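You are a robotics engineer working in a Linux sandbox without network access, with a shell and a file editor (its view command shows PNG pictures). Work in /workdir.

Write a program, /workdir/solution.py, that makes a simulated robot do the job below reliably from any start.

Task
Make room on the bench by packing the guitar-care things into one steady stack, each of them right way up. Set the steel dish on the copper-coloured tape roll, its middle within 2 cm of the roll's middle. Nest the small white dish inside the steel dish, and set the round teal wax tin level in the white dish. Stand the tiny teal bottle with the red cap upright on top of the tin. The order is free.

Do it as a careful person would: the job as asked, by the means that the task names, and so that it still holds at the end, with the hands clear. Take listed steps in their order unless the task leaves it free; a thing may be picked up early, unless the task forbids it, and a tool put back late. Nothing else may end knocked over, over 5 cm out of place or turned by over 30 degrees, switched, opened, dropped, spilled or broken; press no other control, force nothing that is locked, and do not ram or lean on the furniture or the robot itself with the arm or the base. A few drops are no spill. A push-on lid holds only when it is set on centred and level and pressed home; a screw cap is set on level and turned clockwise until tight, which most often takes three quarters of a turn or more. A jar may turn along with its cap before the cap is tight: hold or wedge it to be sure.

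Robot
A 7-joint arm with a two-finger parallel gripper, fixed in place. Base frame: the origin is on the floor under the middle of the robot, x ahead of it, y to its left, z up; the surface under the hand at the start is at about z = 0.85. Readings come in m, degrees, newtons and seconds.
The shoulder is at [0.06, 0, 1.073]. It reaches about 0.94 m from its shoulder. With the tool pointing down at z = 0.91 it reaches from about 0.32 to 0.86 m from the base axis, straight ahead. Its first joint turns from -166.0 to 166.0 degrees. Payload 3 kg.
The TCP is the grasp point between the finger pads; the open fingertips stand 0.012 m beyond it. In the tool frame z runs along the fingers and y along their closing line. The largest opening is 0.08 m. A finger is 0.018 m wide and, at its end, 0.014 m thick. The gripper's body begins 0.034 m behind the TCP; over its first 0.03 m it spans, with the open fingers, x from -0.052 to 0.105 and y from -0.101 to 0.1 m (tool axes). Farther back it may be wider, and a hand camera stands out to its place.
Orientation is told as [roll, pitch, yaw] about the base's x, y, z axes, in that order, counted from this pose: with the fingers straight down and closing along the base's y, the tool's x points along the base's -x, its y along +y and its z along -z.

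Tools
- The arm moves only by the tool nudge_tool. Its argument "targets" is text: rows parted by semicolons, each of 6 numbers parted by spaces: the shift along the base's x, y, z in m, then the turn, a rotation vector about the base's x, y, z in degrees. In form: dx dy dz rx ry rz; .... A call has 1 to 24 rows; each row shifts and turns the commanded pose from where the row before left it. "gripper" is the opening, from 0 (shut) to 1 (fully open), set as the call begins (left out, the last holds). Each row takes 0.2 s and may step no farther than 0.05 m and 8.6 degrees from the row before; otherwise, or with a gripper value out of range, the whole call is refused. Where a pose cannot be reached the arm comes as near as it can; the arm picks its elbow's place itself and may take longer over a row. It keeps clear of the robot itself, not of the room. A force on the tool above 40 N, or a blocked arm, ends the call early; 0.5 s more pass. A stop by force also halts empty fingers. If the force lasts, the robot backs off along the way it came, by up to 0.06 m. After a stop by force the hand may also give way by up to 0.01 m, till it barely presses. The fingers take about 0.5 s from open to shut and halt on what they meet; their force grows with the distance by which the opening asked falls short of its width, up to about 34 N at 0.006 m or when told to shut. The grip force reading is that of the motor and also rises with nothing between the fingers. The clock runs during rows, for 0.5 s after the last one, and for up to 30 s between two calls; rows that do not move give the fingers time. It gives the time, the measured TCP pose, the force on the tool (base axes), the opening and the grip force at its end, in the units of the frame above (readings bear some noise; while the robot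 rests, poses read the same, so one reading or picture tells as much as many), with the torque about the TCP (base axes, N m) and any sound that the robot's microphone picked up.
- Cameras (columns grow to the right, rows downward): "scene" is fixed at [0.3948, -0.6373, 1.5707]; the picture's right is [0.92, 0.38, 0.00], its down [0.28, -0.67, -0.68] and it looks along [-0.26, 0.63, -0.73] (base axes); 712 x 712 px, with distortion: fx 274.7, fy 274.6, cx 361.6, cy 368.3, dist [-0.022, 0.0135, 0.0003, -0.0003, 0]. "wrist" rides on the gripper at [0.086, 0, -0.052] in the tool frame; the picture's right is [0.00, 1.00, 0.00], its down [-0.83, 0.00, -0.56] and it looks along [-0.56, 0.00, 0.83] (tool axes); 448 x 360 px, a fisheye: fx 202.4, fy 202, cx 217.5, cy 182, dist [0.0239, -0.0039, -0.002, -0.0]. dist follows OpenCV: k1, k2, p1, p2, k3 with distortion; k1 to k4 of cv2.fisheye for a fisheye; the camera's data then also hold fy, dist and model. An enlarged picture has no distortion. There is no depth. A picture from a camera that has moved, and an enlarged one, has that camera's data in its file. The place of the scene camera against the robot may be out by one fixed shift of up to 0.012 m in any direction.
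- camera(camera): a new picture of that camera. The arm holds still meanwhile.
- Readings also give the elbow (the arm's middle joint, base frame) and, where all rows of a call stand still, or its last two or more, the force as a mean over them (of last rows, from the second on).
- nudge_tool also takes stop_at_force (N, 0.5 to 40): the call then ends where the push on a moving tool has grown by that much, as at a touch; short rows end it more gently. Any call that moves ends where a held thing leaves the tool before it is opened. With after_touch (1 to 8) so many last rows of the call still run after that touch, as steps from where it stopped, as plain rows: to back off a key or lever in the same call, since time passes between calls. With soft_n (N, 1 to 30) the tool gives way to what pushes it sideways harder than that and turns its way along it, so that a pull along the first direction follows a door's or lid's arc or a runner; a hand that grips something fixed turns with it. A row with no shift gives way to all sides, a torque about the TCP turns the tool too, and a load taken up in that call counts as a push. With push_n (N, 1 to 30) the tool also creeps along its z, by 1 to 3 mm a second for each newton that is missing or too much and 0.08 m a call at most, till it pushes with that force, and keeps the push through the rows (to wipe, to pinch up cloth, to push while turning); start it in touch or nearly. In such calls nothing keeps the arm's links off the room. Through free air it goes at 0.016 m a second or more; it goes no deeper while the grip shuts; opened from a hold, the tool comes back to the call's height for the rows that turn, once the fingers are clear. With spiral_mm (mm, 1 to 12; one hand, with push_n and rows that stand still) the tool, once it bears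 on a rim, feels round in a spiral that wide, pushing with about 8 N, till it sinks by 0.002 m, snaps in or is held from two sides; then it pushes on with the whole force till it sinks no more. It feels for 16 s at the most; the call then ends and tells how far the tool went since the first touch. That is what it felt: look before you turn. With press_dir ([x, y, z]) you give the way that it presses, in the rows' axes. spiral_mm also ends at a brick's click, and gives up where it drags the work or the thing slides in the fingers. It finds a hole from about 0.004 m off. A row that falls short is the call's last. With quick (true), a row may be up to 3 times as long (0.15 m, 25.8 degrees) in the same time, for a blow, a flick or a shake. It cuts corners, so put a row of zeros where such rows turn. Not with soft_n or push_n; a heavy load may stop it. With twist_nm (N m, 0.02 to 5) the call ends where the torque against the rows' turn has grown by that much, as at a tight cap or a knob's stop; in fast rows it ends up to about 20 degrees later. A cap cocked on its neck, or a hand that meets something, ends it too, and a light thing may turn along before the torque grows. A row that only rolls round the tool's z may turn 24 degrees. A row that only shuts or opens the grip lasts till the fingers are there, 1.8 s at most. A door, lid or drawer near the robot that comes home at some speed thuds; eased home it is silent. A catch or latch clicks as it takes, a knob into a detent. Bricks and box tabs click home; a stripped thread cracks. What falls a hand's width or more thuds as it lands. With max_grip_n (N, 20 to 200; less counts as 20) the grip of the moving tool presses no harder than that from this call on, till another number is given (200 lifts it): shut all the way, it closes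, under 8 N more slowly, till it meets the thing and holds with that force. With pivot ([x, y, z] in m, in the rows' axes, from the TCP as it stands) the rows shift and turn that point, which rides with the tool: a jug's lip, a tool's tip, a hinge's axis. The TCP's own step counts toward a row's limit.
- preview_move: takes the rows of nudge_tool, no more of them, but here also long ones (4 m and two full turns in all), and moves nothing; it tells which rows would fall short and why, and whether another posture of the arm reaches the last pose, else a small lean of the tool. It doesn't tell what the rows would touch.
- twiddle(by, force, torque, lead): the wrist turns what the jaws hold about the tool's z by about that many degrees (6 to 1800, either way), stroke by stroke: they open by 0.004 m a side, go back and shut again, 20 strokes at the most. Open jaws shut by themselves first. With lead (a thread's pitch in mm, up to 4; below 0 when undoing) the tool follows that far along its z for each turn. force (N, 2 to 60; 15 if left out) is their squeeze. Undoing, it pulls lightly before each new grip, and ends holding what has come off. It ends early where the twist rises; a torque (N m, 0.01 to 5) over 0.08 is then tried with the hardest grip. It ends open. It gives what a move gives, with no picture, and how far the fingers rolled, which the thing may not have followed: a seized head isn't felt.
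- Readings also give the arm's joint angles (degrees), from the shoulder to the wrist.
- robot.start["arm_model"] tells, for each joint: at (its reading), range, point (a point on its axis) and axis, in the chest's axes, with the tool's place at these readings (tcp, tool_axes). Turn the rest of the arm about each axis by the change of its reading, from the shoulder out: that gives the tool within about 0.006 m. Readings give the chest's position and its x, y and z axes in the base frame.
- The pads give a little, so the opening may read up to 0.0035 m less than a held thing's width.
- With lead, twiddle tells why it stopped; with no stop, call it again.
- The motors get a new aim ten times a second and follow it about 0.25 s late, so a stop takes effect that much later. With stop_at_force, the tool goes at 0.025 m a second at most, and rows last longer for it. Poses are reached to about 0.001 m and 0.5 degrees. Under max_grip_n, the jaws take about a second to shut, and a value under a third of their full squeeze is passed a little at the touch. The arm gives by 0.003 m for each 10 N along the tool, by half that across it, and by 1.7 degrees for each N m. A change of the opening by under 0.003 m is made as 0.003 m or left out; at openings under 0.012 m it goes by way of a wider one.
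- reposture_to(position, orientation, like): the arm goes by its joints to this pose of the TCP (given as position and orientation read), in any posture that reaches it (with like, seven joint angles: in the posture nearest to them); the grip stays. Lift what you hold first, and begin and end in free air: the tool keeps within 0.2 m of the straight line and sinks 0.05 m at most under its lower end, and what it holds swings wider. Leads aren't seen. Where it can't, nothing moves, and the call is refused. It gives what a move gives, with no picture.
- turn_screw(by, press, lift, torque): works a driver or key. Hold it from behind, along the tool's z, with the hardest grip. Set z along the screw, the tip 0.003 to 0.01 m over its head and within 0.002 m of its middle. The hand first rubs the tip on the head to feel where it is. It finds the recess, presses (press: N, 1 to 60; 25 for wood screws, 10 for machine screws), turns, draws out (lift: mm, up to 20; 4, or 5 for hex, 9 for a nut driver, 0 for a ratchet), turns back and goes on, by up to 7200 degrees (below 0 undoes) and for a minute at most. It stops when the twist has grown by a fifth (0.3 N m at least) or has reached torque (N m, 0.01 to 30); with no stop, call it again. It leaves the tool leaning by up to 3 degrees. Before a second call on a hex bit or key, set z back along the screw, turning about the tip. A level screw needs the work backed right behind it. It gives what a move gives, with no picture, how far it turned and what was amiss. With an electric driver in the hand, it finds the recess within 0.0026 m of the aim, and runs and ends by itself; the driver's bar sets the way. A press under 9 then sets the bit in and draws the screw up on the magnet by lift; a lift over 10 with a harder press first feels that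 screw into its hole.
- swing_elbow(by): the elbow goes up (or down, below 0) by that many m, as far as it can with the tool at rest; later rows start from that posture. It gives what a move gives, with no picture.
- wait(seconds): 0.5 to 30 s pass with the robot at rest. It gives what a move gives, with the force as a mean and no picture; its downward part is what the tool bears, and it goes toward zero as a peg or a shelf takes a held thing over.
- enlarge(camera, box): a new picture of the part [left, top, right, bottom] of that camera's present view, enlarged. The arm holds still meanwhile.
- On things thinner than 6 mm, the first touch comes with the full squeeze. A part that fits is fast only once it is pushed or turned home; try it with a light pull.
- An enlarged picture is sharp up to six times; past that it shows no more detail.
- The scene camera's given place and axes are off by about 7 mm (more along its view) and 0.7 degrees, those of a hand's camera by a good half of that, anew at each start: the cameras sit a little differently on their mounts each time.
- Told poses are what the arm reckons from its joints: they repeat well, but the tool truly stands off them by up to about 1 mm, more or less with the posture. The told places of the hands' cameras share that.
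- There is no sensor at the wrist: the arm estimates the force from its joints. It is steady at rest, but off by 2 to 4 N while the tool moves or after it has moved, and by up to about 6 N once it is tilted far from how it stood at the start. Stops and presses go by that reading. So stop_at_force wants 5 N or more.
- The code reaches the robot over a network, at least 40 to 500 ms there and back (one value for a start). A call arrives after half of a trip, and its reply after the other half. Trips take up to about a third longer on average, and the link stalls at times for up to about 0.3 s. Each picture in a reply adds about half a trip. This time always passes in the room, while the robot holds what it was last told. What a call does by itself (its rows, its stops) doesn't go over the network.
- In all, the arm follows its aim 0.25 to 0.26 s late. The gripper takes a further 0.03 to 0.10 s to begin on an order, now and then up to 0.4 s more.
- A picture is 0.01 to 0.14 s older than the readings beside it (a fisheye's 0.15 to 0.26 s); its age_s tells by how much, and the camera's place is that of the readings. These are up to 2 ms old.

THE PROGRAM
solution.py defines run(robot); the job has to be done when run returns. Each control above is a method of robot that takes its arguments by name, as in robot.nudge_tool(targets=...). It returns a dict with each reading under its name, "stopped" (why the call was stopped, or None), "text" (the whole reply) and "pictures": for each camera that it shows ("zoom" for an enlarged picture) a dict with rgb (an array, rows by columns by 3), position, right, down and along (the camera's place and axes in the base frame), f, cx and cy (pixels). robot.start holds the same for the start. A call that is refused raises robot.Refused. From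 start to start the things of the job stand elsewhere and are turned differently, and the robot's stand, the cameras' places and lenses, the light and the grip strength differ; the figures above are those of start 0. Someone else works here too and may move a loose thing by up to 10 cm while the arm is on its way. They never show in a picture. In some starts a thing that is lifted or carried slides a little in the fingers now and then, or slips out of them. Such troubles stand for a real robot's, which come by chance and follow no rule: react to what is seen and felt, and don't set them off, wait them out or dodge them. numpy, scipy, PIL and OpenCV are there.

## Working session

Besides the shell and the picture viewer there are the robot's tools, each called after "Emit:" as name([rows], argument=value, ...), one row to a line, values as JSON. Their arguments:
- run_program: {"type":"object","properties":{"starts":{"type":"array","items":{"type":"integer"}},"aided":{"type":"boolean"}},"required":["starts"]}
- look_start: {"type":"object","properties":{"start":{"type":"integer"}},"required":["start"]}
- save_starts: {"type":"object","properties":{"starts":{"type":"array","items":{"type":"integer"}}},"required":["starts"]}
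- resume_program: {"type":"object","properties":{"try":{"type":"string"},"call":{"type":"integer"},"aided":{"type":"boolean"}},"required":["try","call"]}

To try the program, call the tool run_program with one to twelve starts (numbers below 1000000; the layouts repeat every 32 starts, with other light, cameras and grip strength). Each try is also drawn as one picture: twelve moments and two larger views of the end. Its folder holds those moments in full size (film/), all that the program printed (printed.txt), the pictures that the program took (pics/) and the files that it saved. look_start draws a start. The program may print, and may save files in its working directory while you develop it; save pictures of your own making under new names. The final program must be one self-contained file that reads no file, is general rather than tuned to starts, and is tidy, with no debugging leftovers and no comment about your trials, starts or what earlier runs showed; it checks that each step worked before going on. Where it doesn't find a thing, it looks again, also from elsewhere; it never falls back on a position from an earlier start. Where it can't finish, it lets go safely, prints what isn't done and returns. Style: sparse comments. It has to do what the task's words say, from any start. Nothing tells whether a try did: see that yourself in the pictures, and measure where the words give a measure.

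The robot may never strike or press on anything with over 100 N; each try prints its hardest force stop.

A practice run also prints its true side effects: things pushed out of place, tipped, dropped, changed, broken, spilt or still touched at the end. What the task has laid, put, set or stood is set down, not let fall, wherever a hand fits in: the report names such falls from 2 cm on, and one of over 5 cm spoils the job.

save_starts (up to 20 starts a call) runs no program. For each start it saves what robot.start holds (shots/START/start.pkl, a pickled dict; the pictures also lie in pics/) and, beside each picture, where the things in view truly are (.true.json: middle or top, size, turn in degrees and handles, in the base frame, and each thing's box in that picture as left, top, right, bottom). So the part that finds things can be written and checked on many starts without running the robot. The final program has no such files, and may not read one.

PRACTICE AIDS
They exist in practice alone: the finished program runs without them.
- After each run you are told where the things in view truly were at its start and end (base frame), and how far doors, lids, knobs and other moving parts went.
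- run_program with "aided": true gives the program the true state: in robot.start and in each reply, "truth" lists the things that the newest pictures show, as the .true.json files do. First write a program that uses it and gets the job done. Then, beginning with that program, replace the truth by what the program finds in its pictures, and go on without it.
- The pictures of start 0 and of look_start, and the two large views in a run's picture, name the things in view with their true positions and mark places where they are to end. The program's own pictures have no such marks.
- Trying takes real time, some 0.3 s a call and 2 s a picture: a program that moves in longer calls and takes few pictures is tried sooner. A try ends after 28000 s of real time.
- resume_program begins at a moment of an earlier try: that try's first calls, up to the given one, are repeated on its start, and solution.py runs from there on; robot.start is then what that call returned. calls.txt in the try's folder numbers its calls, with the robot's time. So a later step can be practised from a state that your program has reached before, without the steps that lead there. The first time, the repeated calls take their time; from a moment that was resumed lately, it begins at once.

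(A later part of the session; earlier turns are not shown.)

```bash
cd /workdir; for s in 1 9 10 15 29 31; do echo "== $s"; grep -E "Setback|mount|left the tool" runs/011_start$s/printed.txt | cut -c1-220 | head -12; done; for s in 10 15 31; do echo == $s; grep -B12 "Setback.*left the tool" runs/011_start$s/printed.txt | cut -c1-200 | tail -13; done;  grep -B22 -m1 "Setback.*tin" runs/011_start9/printed.txt | cut -c1-200
```

```text
== 1
  mount [-2.0, -1.3, 5.9] [0.14, -0.05, 0.0] tape [0.4156, -0.4453, 0.85]
Setback: the wax tin is no longer where it was
== 9
  mount [1.4, -0.3, 7.8] [0.32, 0.05, 0.05] tape [0.7126, 0.425, 0.85]
Setback: the steel dish is no longer where it was
  #104 158.6 {'stop_at_force': 5} [0.7097, 0.4285, 0.9381] [0.2, 0.7, 49.6] op 0.0 F [0.2, -0.7, -1.0] q [37.0, 54.0, -6.0, 56.0, 5.0, 72.0, -18.0] stopped in row 6: the held thing left the tool; the commanded pose is   
Setback: the wax tin isn't in the fingers
Setback: the wax tin is nowhere to be seen
Setback: the wax tin is nowhere to be seen
Setback: the wax tin is nowhere to be seen
Setback: the wax tin is nowhere to be seen
Setback: the wax tin is nowhere to be seen
Setback: the wax tin is nowhere to be seen
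Setback: the wax tin is nowhere to be seen
== 10
  mount [-5.1, -1.0, -3.7] [0.08, -0.04, 0.01] tape [0.5422, -0.0727, 0.85]
  #120 182.9 {} [0.3422, 0.3194, 0.9832] [0.1, 13.9, 173.1] op 0.0 F [0.1, 0.0, -0.4] q [50.0, -16.0, 1.0, 153.0, -19.0, 38.0, -107.0] stopped in row 7: the held thing left the tool; the commanded pose is   
Setback: stopped in row 7: the held thing left the tool; the commanded pose is now the measured one
  #151 229.3 {} [0.407, 0.1896, 0.9828] [0.0, 14.3, 143.2] op 0.0 F [1.2, 0.8, -0.3] q [34.0, -21.0, -2.0, 156.0, -21.0, 41.0, -95.0] stopped in row 11: the held thing left the tool; the commanded pose is  {'heard': 'thu
Setback: stopped in row 11: the held thing left the tool; the commanded pose is now the measured one
Setback: the oil bottle is nowhere to be seen
Setback: the oil bottle is nowhere to be seen
Setback: the oil bottle is nowhere to be seen
Setback: the oil bottle is nowhere to be seen
Setback: the oil bottle is nowhere to be seen
Setback: the oil bottle is nowhere to be seen
== 15
Setback: the views of the tape roll disagree
  mount [1.7, -3.4, 4.4] [-0.31, -0.3, -0.22] tape [0.6542, 0.4402, 0.85]
  #73 115.6 {} [0.2422, 0.4961, 0.9392] [0.0, -0.4, 73.9] op 0.0 F [1.3, -1.2, -0.1] q [13.0, 13.0, 57.0, 130.0, -16.0, 43.0, 8.0] stopped in row 10: the held thing left the tool; the commanded pose is  
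Setback: stopped in row 10: the held thing left the tool; the commanded pose is now the measured one
  #96 148.6 {} [0.1875, 0.5081, 0.938] [0.1, -0.3, 100.2] op 0.0158 F [1.2, -1.1, 1.8] q [20.0, 12.0, 56.0, 132.0, -14.0, 42.0, -14.0] stopped in row 4: the held thing left the tool; the commanded pose is   
Setback: stopped in row 4: the held thing left the tool; the commanded pose is now the measured one
  #147 224.2 {} [0.0689, 0.4131, 0.9477] [-0.2, 0.0, 79.7] op 0.0 F [-0.5, -2.0, 1.5] q [28.0, -23.0, 63.0, 151.0, 30.0, 44.0, -13.0] stopped in row 5: the held thing left the tool; the commanded pose is   
Setback: stopped in row 5: the held thing left the tool; the commanded pose is now the measured one
  #195 304.6 {} [0.5395, 0.4699, 0.9836] [0.0, 22.4, 133.7] op 0.0 F [-0.4, 0.7, 0.7] q [46.0, 28.0, 5.0, 93.0, -27.0, 64.0, -70.0] stopped in row 22: the held thing left the tool; the commanded pose is  
Setback: stopped in row 22: the held thing left the tool; the commanded pose is now the measured one
Setback: the oil bottle is nowhere to be seen
Setback: the oil bottle is nowhere to be seen
== 29
  mount [-2.9, 2.9, 9.2] [-0.16, 0.4, 0.36] tape [0.2759, -0.3681, 0.85]
== 31
Setback: the tape roll is no longer where it was
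  mount [-1.6, 1.6, -4.2] [0.1, -0.02, -0.01] tape [0.4928, 0.152, 0.85]
  #42 59.2 {} [0.2897, 0.2917, 0.9371] [-19.9, -0.3, 69.9] op 0.0 F [-0.2, 1.6, 0.0] q [3.0, -34.0, 63.0, 163.0, 19.0, 32.0, -23.0] stopped in row 5: the held thing left the tool; the commanded pose is   
Setback: stopped in row 5: the held thing left the tool; the commanded pose is now the measured one
  #117 168.5 {} [0.2197, 0.3754, 0.9524] [0.1, -0.4, 92.7] op 0.0 F [-0.9, 0.1, 0.1] q [-52.0, 28.0, 116.0, 151.0, -34.0, 47.0, -1.0] stopped in row 9: the held thing left the tool; the commanded pose is   
Setback: stopped in row 9: the held thing left the tool; the commanded pose is now the measured one
  #178 266.7 {} [0.4403, 0.2333, 0.9822] [0.5, 14.1, 77.4] op 0.0 F [-0.5, 1.2, 1.1] q [-61.0, 30.0, 100.0, 134.0, -39.0, 71.0, -14.0] stopped in row 20: the held thing left the tool; the commanded pose is  
Setback: stopped in row 20: the held thing left the tool; the commanded pose is now the measured one
Setback: the oil bottle is nowhere to be seen
Setback: the oil bottle is nowhere to be seen
Setback: the oil bottle is nowhere to be seen
Setback: the bottle is out of reach
== 10
  #143 214.6 {} [0.3047, 0.3221, 1.0242] [0.0, 13.9, -137.8] op 0.024 F [0.2, -0.6, -0.2] q [63.0, -28.0, -10.0, 158.0, -12.0, 37.0, -160.0]   
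    fit oil bottle pic 42 sup 0.94 foot [0.3278, 0.3442, 0.8501] tilt 0.0 d [-0.4, 0.3, -0.5] ERR [0.8, 0.2, 0.1] 0
  #145 219.8 {'stop_at_force': 12} [0.321, 0.3385, 0.9273] [0.0, 13.9, -137.8] op 0.024 F [0.5, -0.5, 0.2] q [62.0, -10.0, -11.0, 159.0, -14.0, 17.0, -159.0]   
    fit oil bottle pic 43 sup 0.91 foot [0.3277, 0.344, 0.8507] tilt 0.1 d [-0.1, -0.1, 0.5] ERR [0.7, 0.1, 0.7] 0
  #147 221.4 {'stop_at_force': 12} [0.3235, 0.3399, 0.9184] [0.0, 13.9, -137.8] op 0.024 F [0.8, -0.9, 0.3] q [62.0, -8.0, -11.0, 159.0, -14.0, 15.0, -159.0]   
  #148 223.0 {'stop_at_force': 7} [0.326, 0.3431, 0.8981] [-0.1, 14.3, -138.2] op 0.024 F [1.9, -0.3, 0.8] q [62.0, -3.0, -11.0, 158.0, -14.0, 11.0, -158.0]   
  #149 224.2 {'gripper': 0.0} [0.326, 0.3431, 0.898] [0.0, 14.3, -138.2] op 0.0131 F [1.9, -0.5, 0.8] q [62.0, -3.0, -11.0, 158.0, -14.0, 11.0, -158.0]   
put
easiest     
  pose [0.5453, -0.0724, 0.9623] [20.3, -0.0, 14.4, 0.0]
  #150 226.5 {} [0.3253, 0.343, 0.9831] [-0.1, 14.2, -138.2] op 0.0131 F [1.9, -0.7, -0.8] q [62.0, -18.0, -11.0, 156.0, -12.0, 27.0, -160.0]   
  #151 229.3 {} [0.407, 0.1896, 0.9828] [0.0, 14.3, 143.2] op 0.0 F [1.2, 0.8, -0.3] q [34.0, -21.0, -2.0, 156.0, -21.0, 41.0, -95.0] stopped in row 11: the held thing left the tool; the commanded pos
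Setback: stopped in row 11: the held thing left the tool; the commanded pose is now the measured one
== 15
    fit oil bottle pic 52 sup 0.95 foot [0.0572, 0.8697, 0.8569] tilt 0.2 d [-1.1, 0.1, -1.7] ERR [-0.9, 0.7, 1.9] 0
  #188 289.6 {'stop_at_force': 12} [0.0564, 0.8561, 0.9324] [-0.1, 23.1, -94.0] op 0.0238 F [0.5, -1.9, -0.3] q [76.0, 61.0, 26.0, 56.0, -32.0, 46.0, -163.0]   
    fit oil bottle pic 53 sup 0.91 foot [0.057, 0.8699, 0.856] tilt 0.1 d [-0.2, 0.1, -0.9] ERR [-1.0, 0.8, 1.0] 0
  #190 291.2 {'stop_at_force': 12} [0.0565, 0.8599, 0.9215] [-0.1, 23.1, -94.0] op 0.0238 F [0.3, 0.1, 1.2] q [77.0, 63.0, 26.0, 54.0, -32.0, 46.0, -163.0]   
  #191 292.8 {'stop_at_force': 7} [0.0577, 0.868, 0.9037] [-0.1, 23.1, -94.0] op 0.0238 F [-0.1, -1.7, 1.4] q [78.0, 67.0, 26.0, 47.0, -32.0, 47.0, -164.0]   
  #192 294.0 {'gripper': 0.0} [0.0572, 0.8679, 0.9041] [0.1, 22.6, -94.0] op 0.0139 F [1.2, -1.6, 0.7] q [79.0, 68.0, 26.0, 46.0, -32.0, 48.0, -165.0]   
put
easiest     
  pose [0.6565, 0.4377, 0.9631] [69.7, -0.0, 22.5, 0.0]
  #193 296.7 {} [0.0574, 0.8682, 0.9832] [0.1, 22.6, -94.0] op 0.0139 F [2.3, 0.0, -0.1] q [79.0, 63.0, 27.0, 44.0, -30.0, 55.0, -166.0]   
  #194 299.8 {} [0.0378, 0.6093, 0.9833] [0.4, 22.9, -93.6] op 0.0139 F [-0.3, -0.2, -1.4] q [55.0, 12.0, 36.0, 128.0, -24.0, 21.0, -156.0]   
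  #195 304.6 {} [0.5395, 0.4699, 0.9836] [0.0, 22.4, 133.7] op 0.0 F [-0.4, 0.7, 0.7] q [46.0, 28.0, 5.0, 93.0, -27.0, 64.0, -70.0] stopped in row 22: the held thing left the tool; the commanded pose 
Setback: stopped in row 22: the held thing left the tool; the commanded pose is now the measured one
== 31
  #170 251.5 {'stop_at_force': 12} [0.436, 0.709, 0.9339] [0.0, 13.9, -139.0] op 0.0239 F [-0.9, 0.7, 0.4] q [29.0, 68.0, 64.0, 65.0, -68.0, 68.0, -133.0]   
  #171 252.5 {'stop_at_force': 12} [0.4363, 0.7095, 0.9335] [0.0, 13.9, -139.0] op 0.0239 F [-0.9, 0.1, 0.0] q [29.0, 68.0, 64.0, 65.0, -68.0, 68.0, -133.0]   
    fit oil bottle pic 50 sup 0.91 foot [0.4429, 0.715, 0.8571] tilt 0.2 d [0.2, 0.2, 0.9] ERR [-0.0, 0.0, 2.1] 0
  #173 254.1 {'stop_at_force': 12} [0.4383, 0.7104, 0.9241] [0.0, 13.9, -139.0] op 0.0239 F [-0.8, 0.2, 0.4] q [29.0, 69.0, 63.0, 64.0, -69.0, 68.0, -133.0]   
  #174 255.7 {'stop_at_force': 7} [0.4417, 0.714, 0.9047] [0.3, 14.0, -139.3] op 0.0239 F [0.2, 0.1, 0.1] q [30.0, 71.0, 63.0, 62.0, -71.0, 67.0, -133.0]   
  #175 256.8 {'gripper': 0.0} [0.4418, 0.7139, 0.9048] [0.3, 14.0, -139.3] op 0.0139 F [0.4, 0.0, 0.2] q [30.0, 71.0, 63.0, 62.0, -71.0, 67.0, -133.0]   
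put
easiest     
  pose [0.4893, 0.1553, 0.9627] [20.8, 0.3, 14.1, 0.0]
  #176 259.4 {} [0.4419, 0.7142, 0.9826] [0.3, 14.0, -139.3] op 0.0139 F [0.9, 0.1, -0.8] q [31.0, 66.0, 65.0, 59.0, -66.0, 73.0, -136.0]   
  #177 262.4 {} [0.2419, 0.549, 0.9826] [0.3, 14.0, -139.5] op 0.0135 F [0.3, 0.3, -0.5] q [-4.0, 46.0, 86.0, 122.0, -67.0, 61.0, -106.0]   
  #178 266.7 {} [0.4403, 0.2333, 0.9822] [0.5, 14.1, 77.4] op 0.0 F [-0.5, 1.2, 1.1] q [-61.0, 30.0, 100.0, 134.0, -39.0, 71.0, -14.0] stopped in row 20: the held thing left the tool; the commanded po
Setback: stopped in row 20: the held thing left the tool; the commanded pose is now the measured one
  #87 134.5 {} [0.2474, 0.3345, 0.9729] [0.0, 0.0, 79.8] op 0.0699 F [-0.5, -0.6, 0.0] q [56.0, -20.0, 6.0, 156.0, 3.0, 44.0, -21.0]   
    fit wax tin pic 27 sup 0.80 foot [0.2475, 0.3345, 0.8507] tilt 0.4 d [-0.1, -0.6, 0.5] ERR [0.6, 0.6, 0.7] 0
  #89 138.0 {'stop_at_force': 12} [0.2481, 0.3348, 0.9141] [0.0, 0.0, 80.3] op 0.0699 F [-0.4, 0.0, -1.3] q [55.0, -12.0, 6.0, 159.0, 2.0, 33.0, -21.0]   
  #90 139.0 {'stop_at_force': 12} [0.2478, 0.335, 0.913] [0.0, 0.0, 79.8] op 0.0699 F [0.1, -0.3, -1.4] q [55.0, -11.0, 6.0, 159.0, 2.0, 33.0, -21.0]   
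  #91 140.0 {'stop_at_force': 12} [0.2474, 0.334, 0.9141] [0.0, 0.0, 79.8] op 0.0699 F [0.0, -2.3, -0.3] q [55.0, -12.0, 6.0, 159.0, 2.0, 33.0, -21.0]   
    fit wax tin pic 28 sup 0.89 foot [0.2477, 0.3347, 0.8512] tilt 0.2 d [0.2, 0.3, 0.5] ERR [0.7, 0.7, 1.2] 0
  #93 141.5 {'stop_at_force': 12} [0.2465, 0.3345, 0.9046] [0.0, 0.0, 80.3] op 0.0699 F [0.5, -1.0, -0.4] q [55.0, -10.0, 6.0, 159.0, 2.0, 31.0, -21.0]   
  #94 142.5 {'stop_at_force': 12} [0.2481, 0.335, 0.9037] [0.0, 0.0, 80.3] op 0.0699 F [-1.0, -1.2, -0.3] q [55.0, -10.0, 6.0, 159.0, 2.0, 31.0, -21.0]   
  #95 143.5 {'stop_at_force': 12} [0.2481, 0.3349, 0.9048] [0.0, 0.0, 79.8] op 0.0699 F [-0.2, -1.1, -1.9] q [55.0, -10.0, 6.0, 159.0, 2.0, 31.0, -21.0]   
  #96 145.1 {'stop_at_force': 7} [0.2474, 0.3343, 0.8843] [0.0, 0.0, 79.8] op 0.0699 F [-0.6, 0.3, -1.0] q [54.0, -6.0, 7.0, 159.0, 2.0, 27.0, -20.0]   
  #97 146.8 {'gripper': 0.0} [0.2474, 0.3343, 0.8843] [0.0, 0.0, 79.8] op 0.0468 F [-0.6, 0.3, -0.9] q [54.0, -6.0, 7.0, 159.0, 2.0, 27.0, -20.0]   
put
easiest     
  pose [0.7092, 0.4285, 0.9181] [16.4, -0.1, -0.2, 0.0]
  #98 149.1 {} [0.2473, 0.3345, 0.9532] [0.0, 0.0, 79.8] op 0.0468 F [0.2, -0.3, -0.6] q [57.0, -18.0, 4.0, 157.0, 2.0, 40.0, -20.0]   
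  #99 153.7 {} [0.7092, 0.4293, 0.9529] [0.0, -0.2, 50.0] op 0.0463 F [0.7, -1.3, -1.1] q [37.0, 52.0, -6.0, 57.0, 5.0, 71.0, -18.0]   
    fit wax tin pic 29 sup 0.83 foot [0.7103, 0.43, 0.9145] tilt 0.8 d [0.5, 0.4, -5.3] ERR [1.1, 0.9, 0.5] 1
    fit white dish pic 29 sup 0.86 foot [0.7096, 0.4283, 0.8791] tilt 0.4 d [-0.2, -0.5, 0.1] ERR [-0.4, -0.6, 0.6] 0
  #101 155.1 {} [0.7084, 0.4277, 0.9553] [-0.2, 0.2, 50.0] op 0.0463 F [0.4, -0.4, -1.5] q [37.0, 52.0, -6.0, 57.0, 5.0, 72.0, -18.0]   
  #102 156.0 {} [0.7086, 0.4278, 0.9552] [0.1, 0.9, 49.5] op 0.0463 F [1.3, -1.6, -1.7] q [37.0, 53.0, -6.0, 55.0, 5.0, 74.0, -18.0]   
  #103 157.0 {} [0.7092, 0.4281, 0.9555] [0.3, 0.4, 50.0] op 0.0463 F [-0.9, -1.0, -2.8] q [37.0, 52.0, -6.0, 55.0, 5.0, 73.0, -18.0]   
  #104 158.6 {'stop_at_force': 5} [0.7097, 0.4285, 0.9381] [0.2, 0.7, 49.6] op 0.0 F [0.2, -0.7, -1.0] q [37.0, 54.0, -6.0, 56.0, 5.0, 72.0, -18.0] stopped in row 6: the held thing left the tool; the 
Setback: the wax tin isn't in the fingers
```

```bash
cd /workdir; grep -E "^  #" runs/011_start31/printed.txt | awk 'NR<130 && NR%2==0' | sed -E "s/ F \[[^]]*\]//; s/\{[^}]*\}//" | cut -c1-140; head -5 runs/011_start31/calls.txt | cut -c1-300
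```

```text
  #2 5.2  [0.4343, 0.0797, 1.1507] [-0.2, 0.2, 12.1] op 0.08 q [18.0, -32.0, -5.0, 138.0, -3.0, 74.0, 3.0]   
  #7 10.1  [0.4806, 0.0871, 0.9408] [-0.2, 0.2, -48.4] op 0.08 q [7.0, -8.0, 5.0, 149.0, 1.0, 39.0, 59.0]   
  #11 16.6  [0.4841, 0.1053, 0.9691] [0.2, 0.1, 44.1] op 0.08 q [14.0, -10.0, -0.0, 147.0, 0.0, 44.0, -30.0]   
  #13 19.6  [0.4359, 0.0805, 1.1503] [-0.2, -0.1, 11.9] op 0.08 q [10.0, -32.0, 2.0, 138.0, 1.0, 74.0, -1.0]   
  #17 23.4  [0.4944, 0.1542, 1.0399] [0.5, 0.2, -40.2] op 0.08 q [3.0, -13.0, 16.0, 138.0, 5.0, 55.0, 56.0]   
  #21 28.6  [0.4953, 0.1537, 0.9401] [-0.1, -0.1, 49.1] op 0.08 q [6.0, -3.0, 14.0, 144.0, 1.0, 39.0, -30.0]   
  #25 34.0  [0.4915, 0.1514, 1.04] [-0.2, -0.1, 139.5] op 0.08 q [10.0, -14.0, 10.0, 138.0, 3.0, 55.0, -122.0]   
  #28 41.2  [0.2889, 0.2734, 1.1506] [0.0, -0.4, 50.3] op 0.08 q [7.0, -46.0, 33.0, 141.0, 24.0, 81.0, -23.0]   
  #32 46.0  [0.26, 0.301, 1.0102] [-20.0, 0.0, 70.1] op 0.0262 q [14.0, -46.0, 53.0, 159.0, 20.0, 50.0, -25.0]   
  #35 50.9  [0.2808, 0.2948, 0.9059] [-20.0, 0.1, 70.0] op 0.0262 q [-2.0, -30.0, 71.0, 164.0, 19.0, 27.0, -20.0]   
  #38 53.3  [0.283, 0.2934, 0.8982] [-19.9, -0.3, 69.9] op 0.0262 q [-5.0, -28.0, 73.0, 164.0, 18.0, 24.0, -19.0]   
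  #40 55.9  [0.2906, 0.2918, 0.8784] [-20.0, -0.2, 69.9] op 0.0262 q [-14.0, -25.0, 81.0, 164.0, 15.0, 20.0, -17.0]   
  #42 59.2  [0.2897, 0.2917, 0.9371] [-19.9, -0.3, 69.9] op 0.0 q [3.0, -34.0, 63.0, 163.0, 19.0, 32.0, -23.0] stopped in row 5: the held th
  #44 62.0  [0.2795, 0.2948, 1.0102] [-19.9, -0.3, 69.9] op 0.0 q [12.0, -44.0, 51.0, 159.0, 18.0, 48.0, -26.0]   
  #46 64.8  [0.303, 0.2437, 1.1499] [0.0, 0.0, 45.0] op 0.0 q [5.0, -47.0, 30.0, 142.0, 22.0, 81.0, -21.0]   
  #50 69.7  [0.2377, 0.3071, 1.0101] [-19.9, 0.0, 69.7] op 0.026 q [17.0, -47.0, 54.0, 159.0, 21.0, 52.0, -22.0]   
  #53 74.4  [0.2585, 0.3017, 0.9069] [-20.4, 0.0, 70.0] op 0.026 q [3.0, -31.0, 71.0, 164.0, 19.0, 28.0, -16.0]   
  #56 76.9  [0.2618, 0.3003, 0.8981] [-19.9, 0.0, 70.0] op 0.026 q [-0.0, -30.0, 73.0, 164.0, 19.0, 27.0, -17.0]   
  #58 79.5  [0.2678, 0.2981, 0.8782] [-19.9, 0.1, 70.0] op 0.026 q [-8.0, -26.0, 80.0, 164.0, 17.0, 22.0, -15.0]   
  #60 83.0  [0.2671, 0.2977, 0.9373] [-19.9, 0.0, 70.1] op 0.0027 q [8.0, -35.0, 63.0, 164.0, 20.0, 34.0, -21.0]   
  #63 87.2  [0.4693, 0.1915, 0.9342] [-22.7, 0.0, 30.2] op 0.0027 q [-52.0, -22.0, 84.0, 146.0, -1.0, 37.0, 3.0]   
  #65 89.2  [0.4704, 0.1912, 0.9347] [-22.6, -0.4, 29.7] op 0.0027 q [-52.0, -22.0, 84.0, 146.0, -1.0, 37.0, 3.0]   
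  #68 93.9  [0.4692, 0.1915, 0.8936] [-22.6, -0.3, 29.7] op 0.0198 q [-65.0, -22.0, 99.0, 147.0, -1.0, 31.0, 5.0]   
  #70 96.5  [0.4614, 0.2036, 0.9612] [-22.6, -0.4, 29.7] op 0.0198 q [-42.0, -24.0, 76.0, 145.0, 0.0, 42.0, 3.0]   
  #73 102.8  [0.2461, 0.393, 1.1496] [0.0, 0.2, 64.5] op 0.0198 q [9.0, -34.0, 46.0, 129.0, 24.0, 78.0, -21.0]   
  #77 108.3  [0.2472, 0.3941, 1.1497] [0.0, 0.2, 64.5] op 0.0796 q [9.0, -34.0, 46.0, 129.0, 24.0, 78.0, -21.0]   
  #79 110.8  [0.2786, 0.4101, 0.9728] [-0.2, 0.1, 59.9] op 0.0796 q [-4.0, -14.0, 66.0, 141.0, 18.0, 47.0, -11.0]   
  #83 115.9  [0.2789, 0.4109, 0.9016] [0.3, -0.2, 59.9] op 0.0796 q [-9.0, 8.0, 70.0, 144.0, -14.0, 34.0, 12.0]   
  #85 117.9  [0.2789, 0.4096, 0.9022] [-0.1, -0.4, 59.9] op 0.0796 q [-9.0, 8.0, 70.0, 144.0, -14.0, 34.0, 12.0]   
  #87 121.2  [0.2783, 0.4104, 0.8814] [0.0, 0.3, 60.4] op 0.0655 q [-3.0, 13.0, 62.0, 143.0, -22.0, 33.0, 18.0]   
  #89 127.0  [0.4912, 0.1504, 0.9399] [0.3, -0.2, 40.3] op 0.065 q [-25.0, -5.0, 45.0, 144.0, 6.0, 39.0, -26.0]   
  #92 131.5  [0.4914, 0.1515, 0.9112] [-4.4, -0.3, 40.3] op 0.065 q [-27.0, -0.0, 47.0, 146.0, -7.0, 32.0, -14.0] stopped in row 9: the forc
  #95 134.6  [0.4895, 0.154, 0.9459] [-4.5, -0.3, 40.3] op 0.08 q [-25.0, -7.0, 46.0, 146.0, 2.0, 37.0, -20.0]   
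  #98 139.8  [0.4886, 0.1537, 1.0097] [-4.5, -0.4, 40.3] op 0.08 q [-21.0, -16.0, 42.0, 142.0, 9.0, 48.0, -26.0]   
  #100 144.6  [0.0414, 0.4879, 1.1494] [0.0, 0.1, 91.8] op 0.08 q [20.0, -31.0, 60.0, 120.0, 27.0, 78.0, -21.0]   
  #104 150.6  [0.0507, 0.5128, 1.0106] [0.2, -0.3, 120.2] op 0.0699 q [8.0, -12.0, 81.0, 130.0, 16.0, 53.0, -41.0]   
  #107 155.1  [0.0501, 0.513, 0.9124] [-0.2, 0.1, 119.7] op 0.0699 q [-23.0, -20.0, 115.0, 133.0, 28.0, 42.0, -48.0]   
  #109 157.1  [0.0502, 0.513, 0.9135] [0.2, -0.2, 120.2] op 0.0699 q [-23.0, -20.0, 115.0, 133.0, 28.0, 42.0, -49.0]   
  #112 159.6  [0.0507, 0.5131, 0.9032] [-0.2, 0.1, 120.3] op 0.0699 q [-25.0, -21.0, 117.0, 133.0, 29.0, 41.0, -50.0]   
  #114 162.5  [0.052, 0.5132, 0.8829] [0.0, -0.2, 119.8] op 0.0699 q [-33.0, -21.0, 125.0, 134.0, 29.0, 37.0, -49.0]   
  #116 166.1  [0.0512, 0.5134, 0.9526] [0.0, -0.2, 119.8] op 0.0469 q [-21.0, -10.0, 112.0, 133.0, 14.0, 44.0, -39.0]   
  #118 170.1  [0.2198, 0.3752, 0.9827] [0.1, -0.3, 92.7] op 0.0 q [-54.0, 32.0, 120.0, 150.0, -34.0, 53.0, -0.0]   
  #120 173.1  [0.0514, 0.4685, 1.1497] [0.0, 0.1, 90.9] op 0.0 q [-40.0, 23.0, 138.0, 124.0, -16.0, 74.0, 13.0]   
  #123 178.4  [0.2595, 0.4591, 1.1503] [-0.1, -0.4, 67.1] op 0.0 q [-51.0, 21.0, 125.0, 119.0, -18.0, 74.0, 14.0]   
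  #126 183.0  [0.5558, 0.0667, 1.1506] [0.5, 0.1, 7.5] op 0.0 q [-89.0, 39.0, 113.0, 117.0, -35.0, 83.0, 28.0]   
  #130 189.0  [0.2321, 0.4701, 1.1493] [0.0, -0.1, 70.1] op 0.0 q [-49.0, 20.0, 126.0, 119.0, -16.0, 74.0, 13.0]   
  #134 194.5  [0.1784, 0.3525, 1.15] [-0.3, -0.1, 71.4] op 0.0 q [-60.0, 45.0, 143.0, 138.0, -26.0, 81.0, 24.0]   
  #138 201.2  [0.1778, 0.3533, 1.15] [0.1, 0.2, 71.6] op 0.0699 q [-60.0, 44.0, 143.0, 138.0, -25.0, 81.0, 24.0]   
  #140 203.9  [0.1913, 0.3989, 0.9709] [-0.3, -0.1, 69.9] op 0.0699 q [-52.0, 24.0, 123.0, 149.0, -27.0, 48.0, 22.0]   
  #143 208.5  [0.1928, 0.3983, 0.9119] [0.1, 0.0, 69.8] op 0.0699 q [-44.0, 12.0, 113.0, 152.0, -20.0, 35.0, 16.0]   
  #146 211.6  [0.1912, 0.3983, 0.8823] [0.1, 0.0, 70.3] op 0.0699 q [-32.0, 3.0, 103.0, 153.0, -6.0, 28.0, 6.0]   
  #148 215.3  [0.1917, 0.3985, 0.9527] [0.1, 0.0, 70.3] op 0.0469 q [-49.0, 22.0, 119.0, 150.0, -27.0, 45.0, 21.0]   
  #151 220.7  [0.4866, 0.1554, 0.9499] [0.3, -0.3, 40.0] op 0.0469 q [-79.0, 31.0, 99.0, 142.0, -40.0, 50.0, 9.0]   
  #153 222.7  [0.4875, 0.1545, 0.9497] [0.4, 0.2, 40.4] op 0.0469 q [-79.0, 31.0, 98.0, 142.0, -40.0, 51.0, 8.0]   
  #156 226.8  [0.4866, 0.1549, 0.9201] [0.5, -0.2, 40.4] op 0.056 q [-73.0, 29.0, 91.0, 143.0, -42.0, 46.0, 9.0]   
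  #158 229.3  [0.4863, 0.1543, 0.9903] [0.6, -0.2, 40.4] op 0.056 q [-85.0, 34.0, 107.0, 140.0, -38.0, 57.0, 8.0]   
  #161 238.4  [0.3258, 0.4173, 1.1467] [0.1, 25.6, -146.2] op 0.056 q [-46.0, 51.0, 123.0, 134.0, -65.0, 72.0, -112.0]   
  #163 241.0  [0.2985, 0.4615, 1.17] [-0.3, 29.9, -117.5] op 0.056 q [-39.0, 58.0, 120.0, 132.0, -67.0, 65.0, -136.0]   
  #167 245.3  [0.4171, 0.6912, 1.0299] [-0.2, 14.2, -139.4] op 0.0239 q [24.0, 60.0, 71.0, 70.0, -66.0, 75.0, -132.0]   
  #170 251.5  [0.436, 0.709, 0.9339] [0.0, 13.9, -139.0] op 0.0239 q [29.0, 68.0, 64.0, 65.0, -68.0, 68.0, -133.0]   
  #173 254.1  [0.4383, 0.7104, 0.9241] [0.0, 13.9, -139.0] op 0.0239 q [29.0, 69.0, 63.0, 64.0, -69.0, 68.0, -133.0]   
  #175 256.8  [0.4418, 0.7139, 0.9048] [0.3, 14.0, -139.3] op 0.0139 q [30.0, 71.0, 63.0, 62.0, -71.0, 67.0, -133.0]   
  #177 262.4  [0.2419, 0.549, 0.9826] [0.3, 14.0, -139.5] op 0.0135 q [-4.0, 46.0, 86.0, 122.0, -67.0, 61.0, -106.0]   
  #179 268.3  [0.4419, 0.2403, 1.0111] [0.5, 14.1, 77.4] op 0.0 q [-62.0, 30.0, 104.0, 131.0, -37.0, 75.0, -15.0]   
1 4.3 s nudge_tool
2 5.2 s nudge_tool
3 5.3 s camera
4 5.6 s enlarge
5 8.4 s nudge_tool
```

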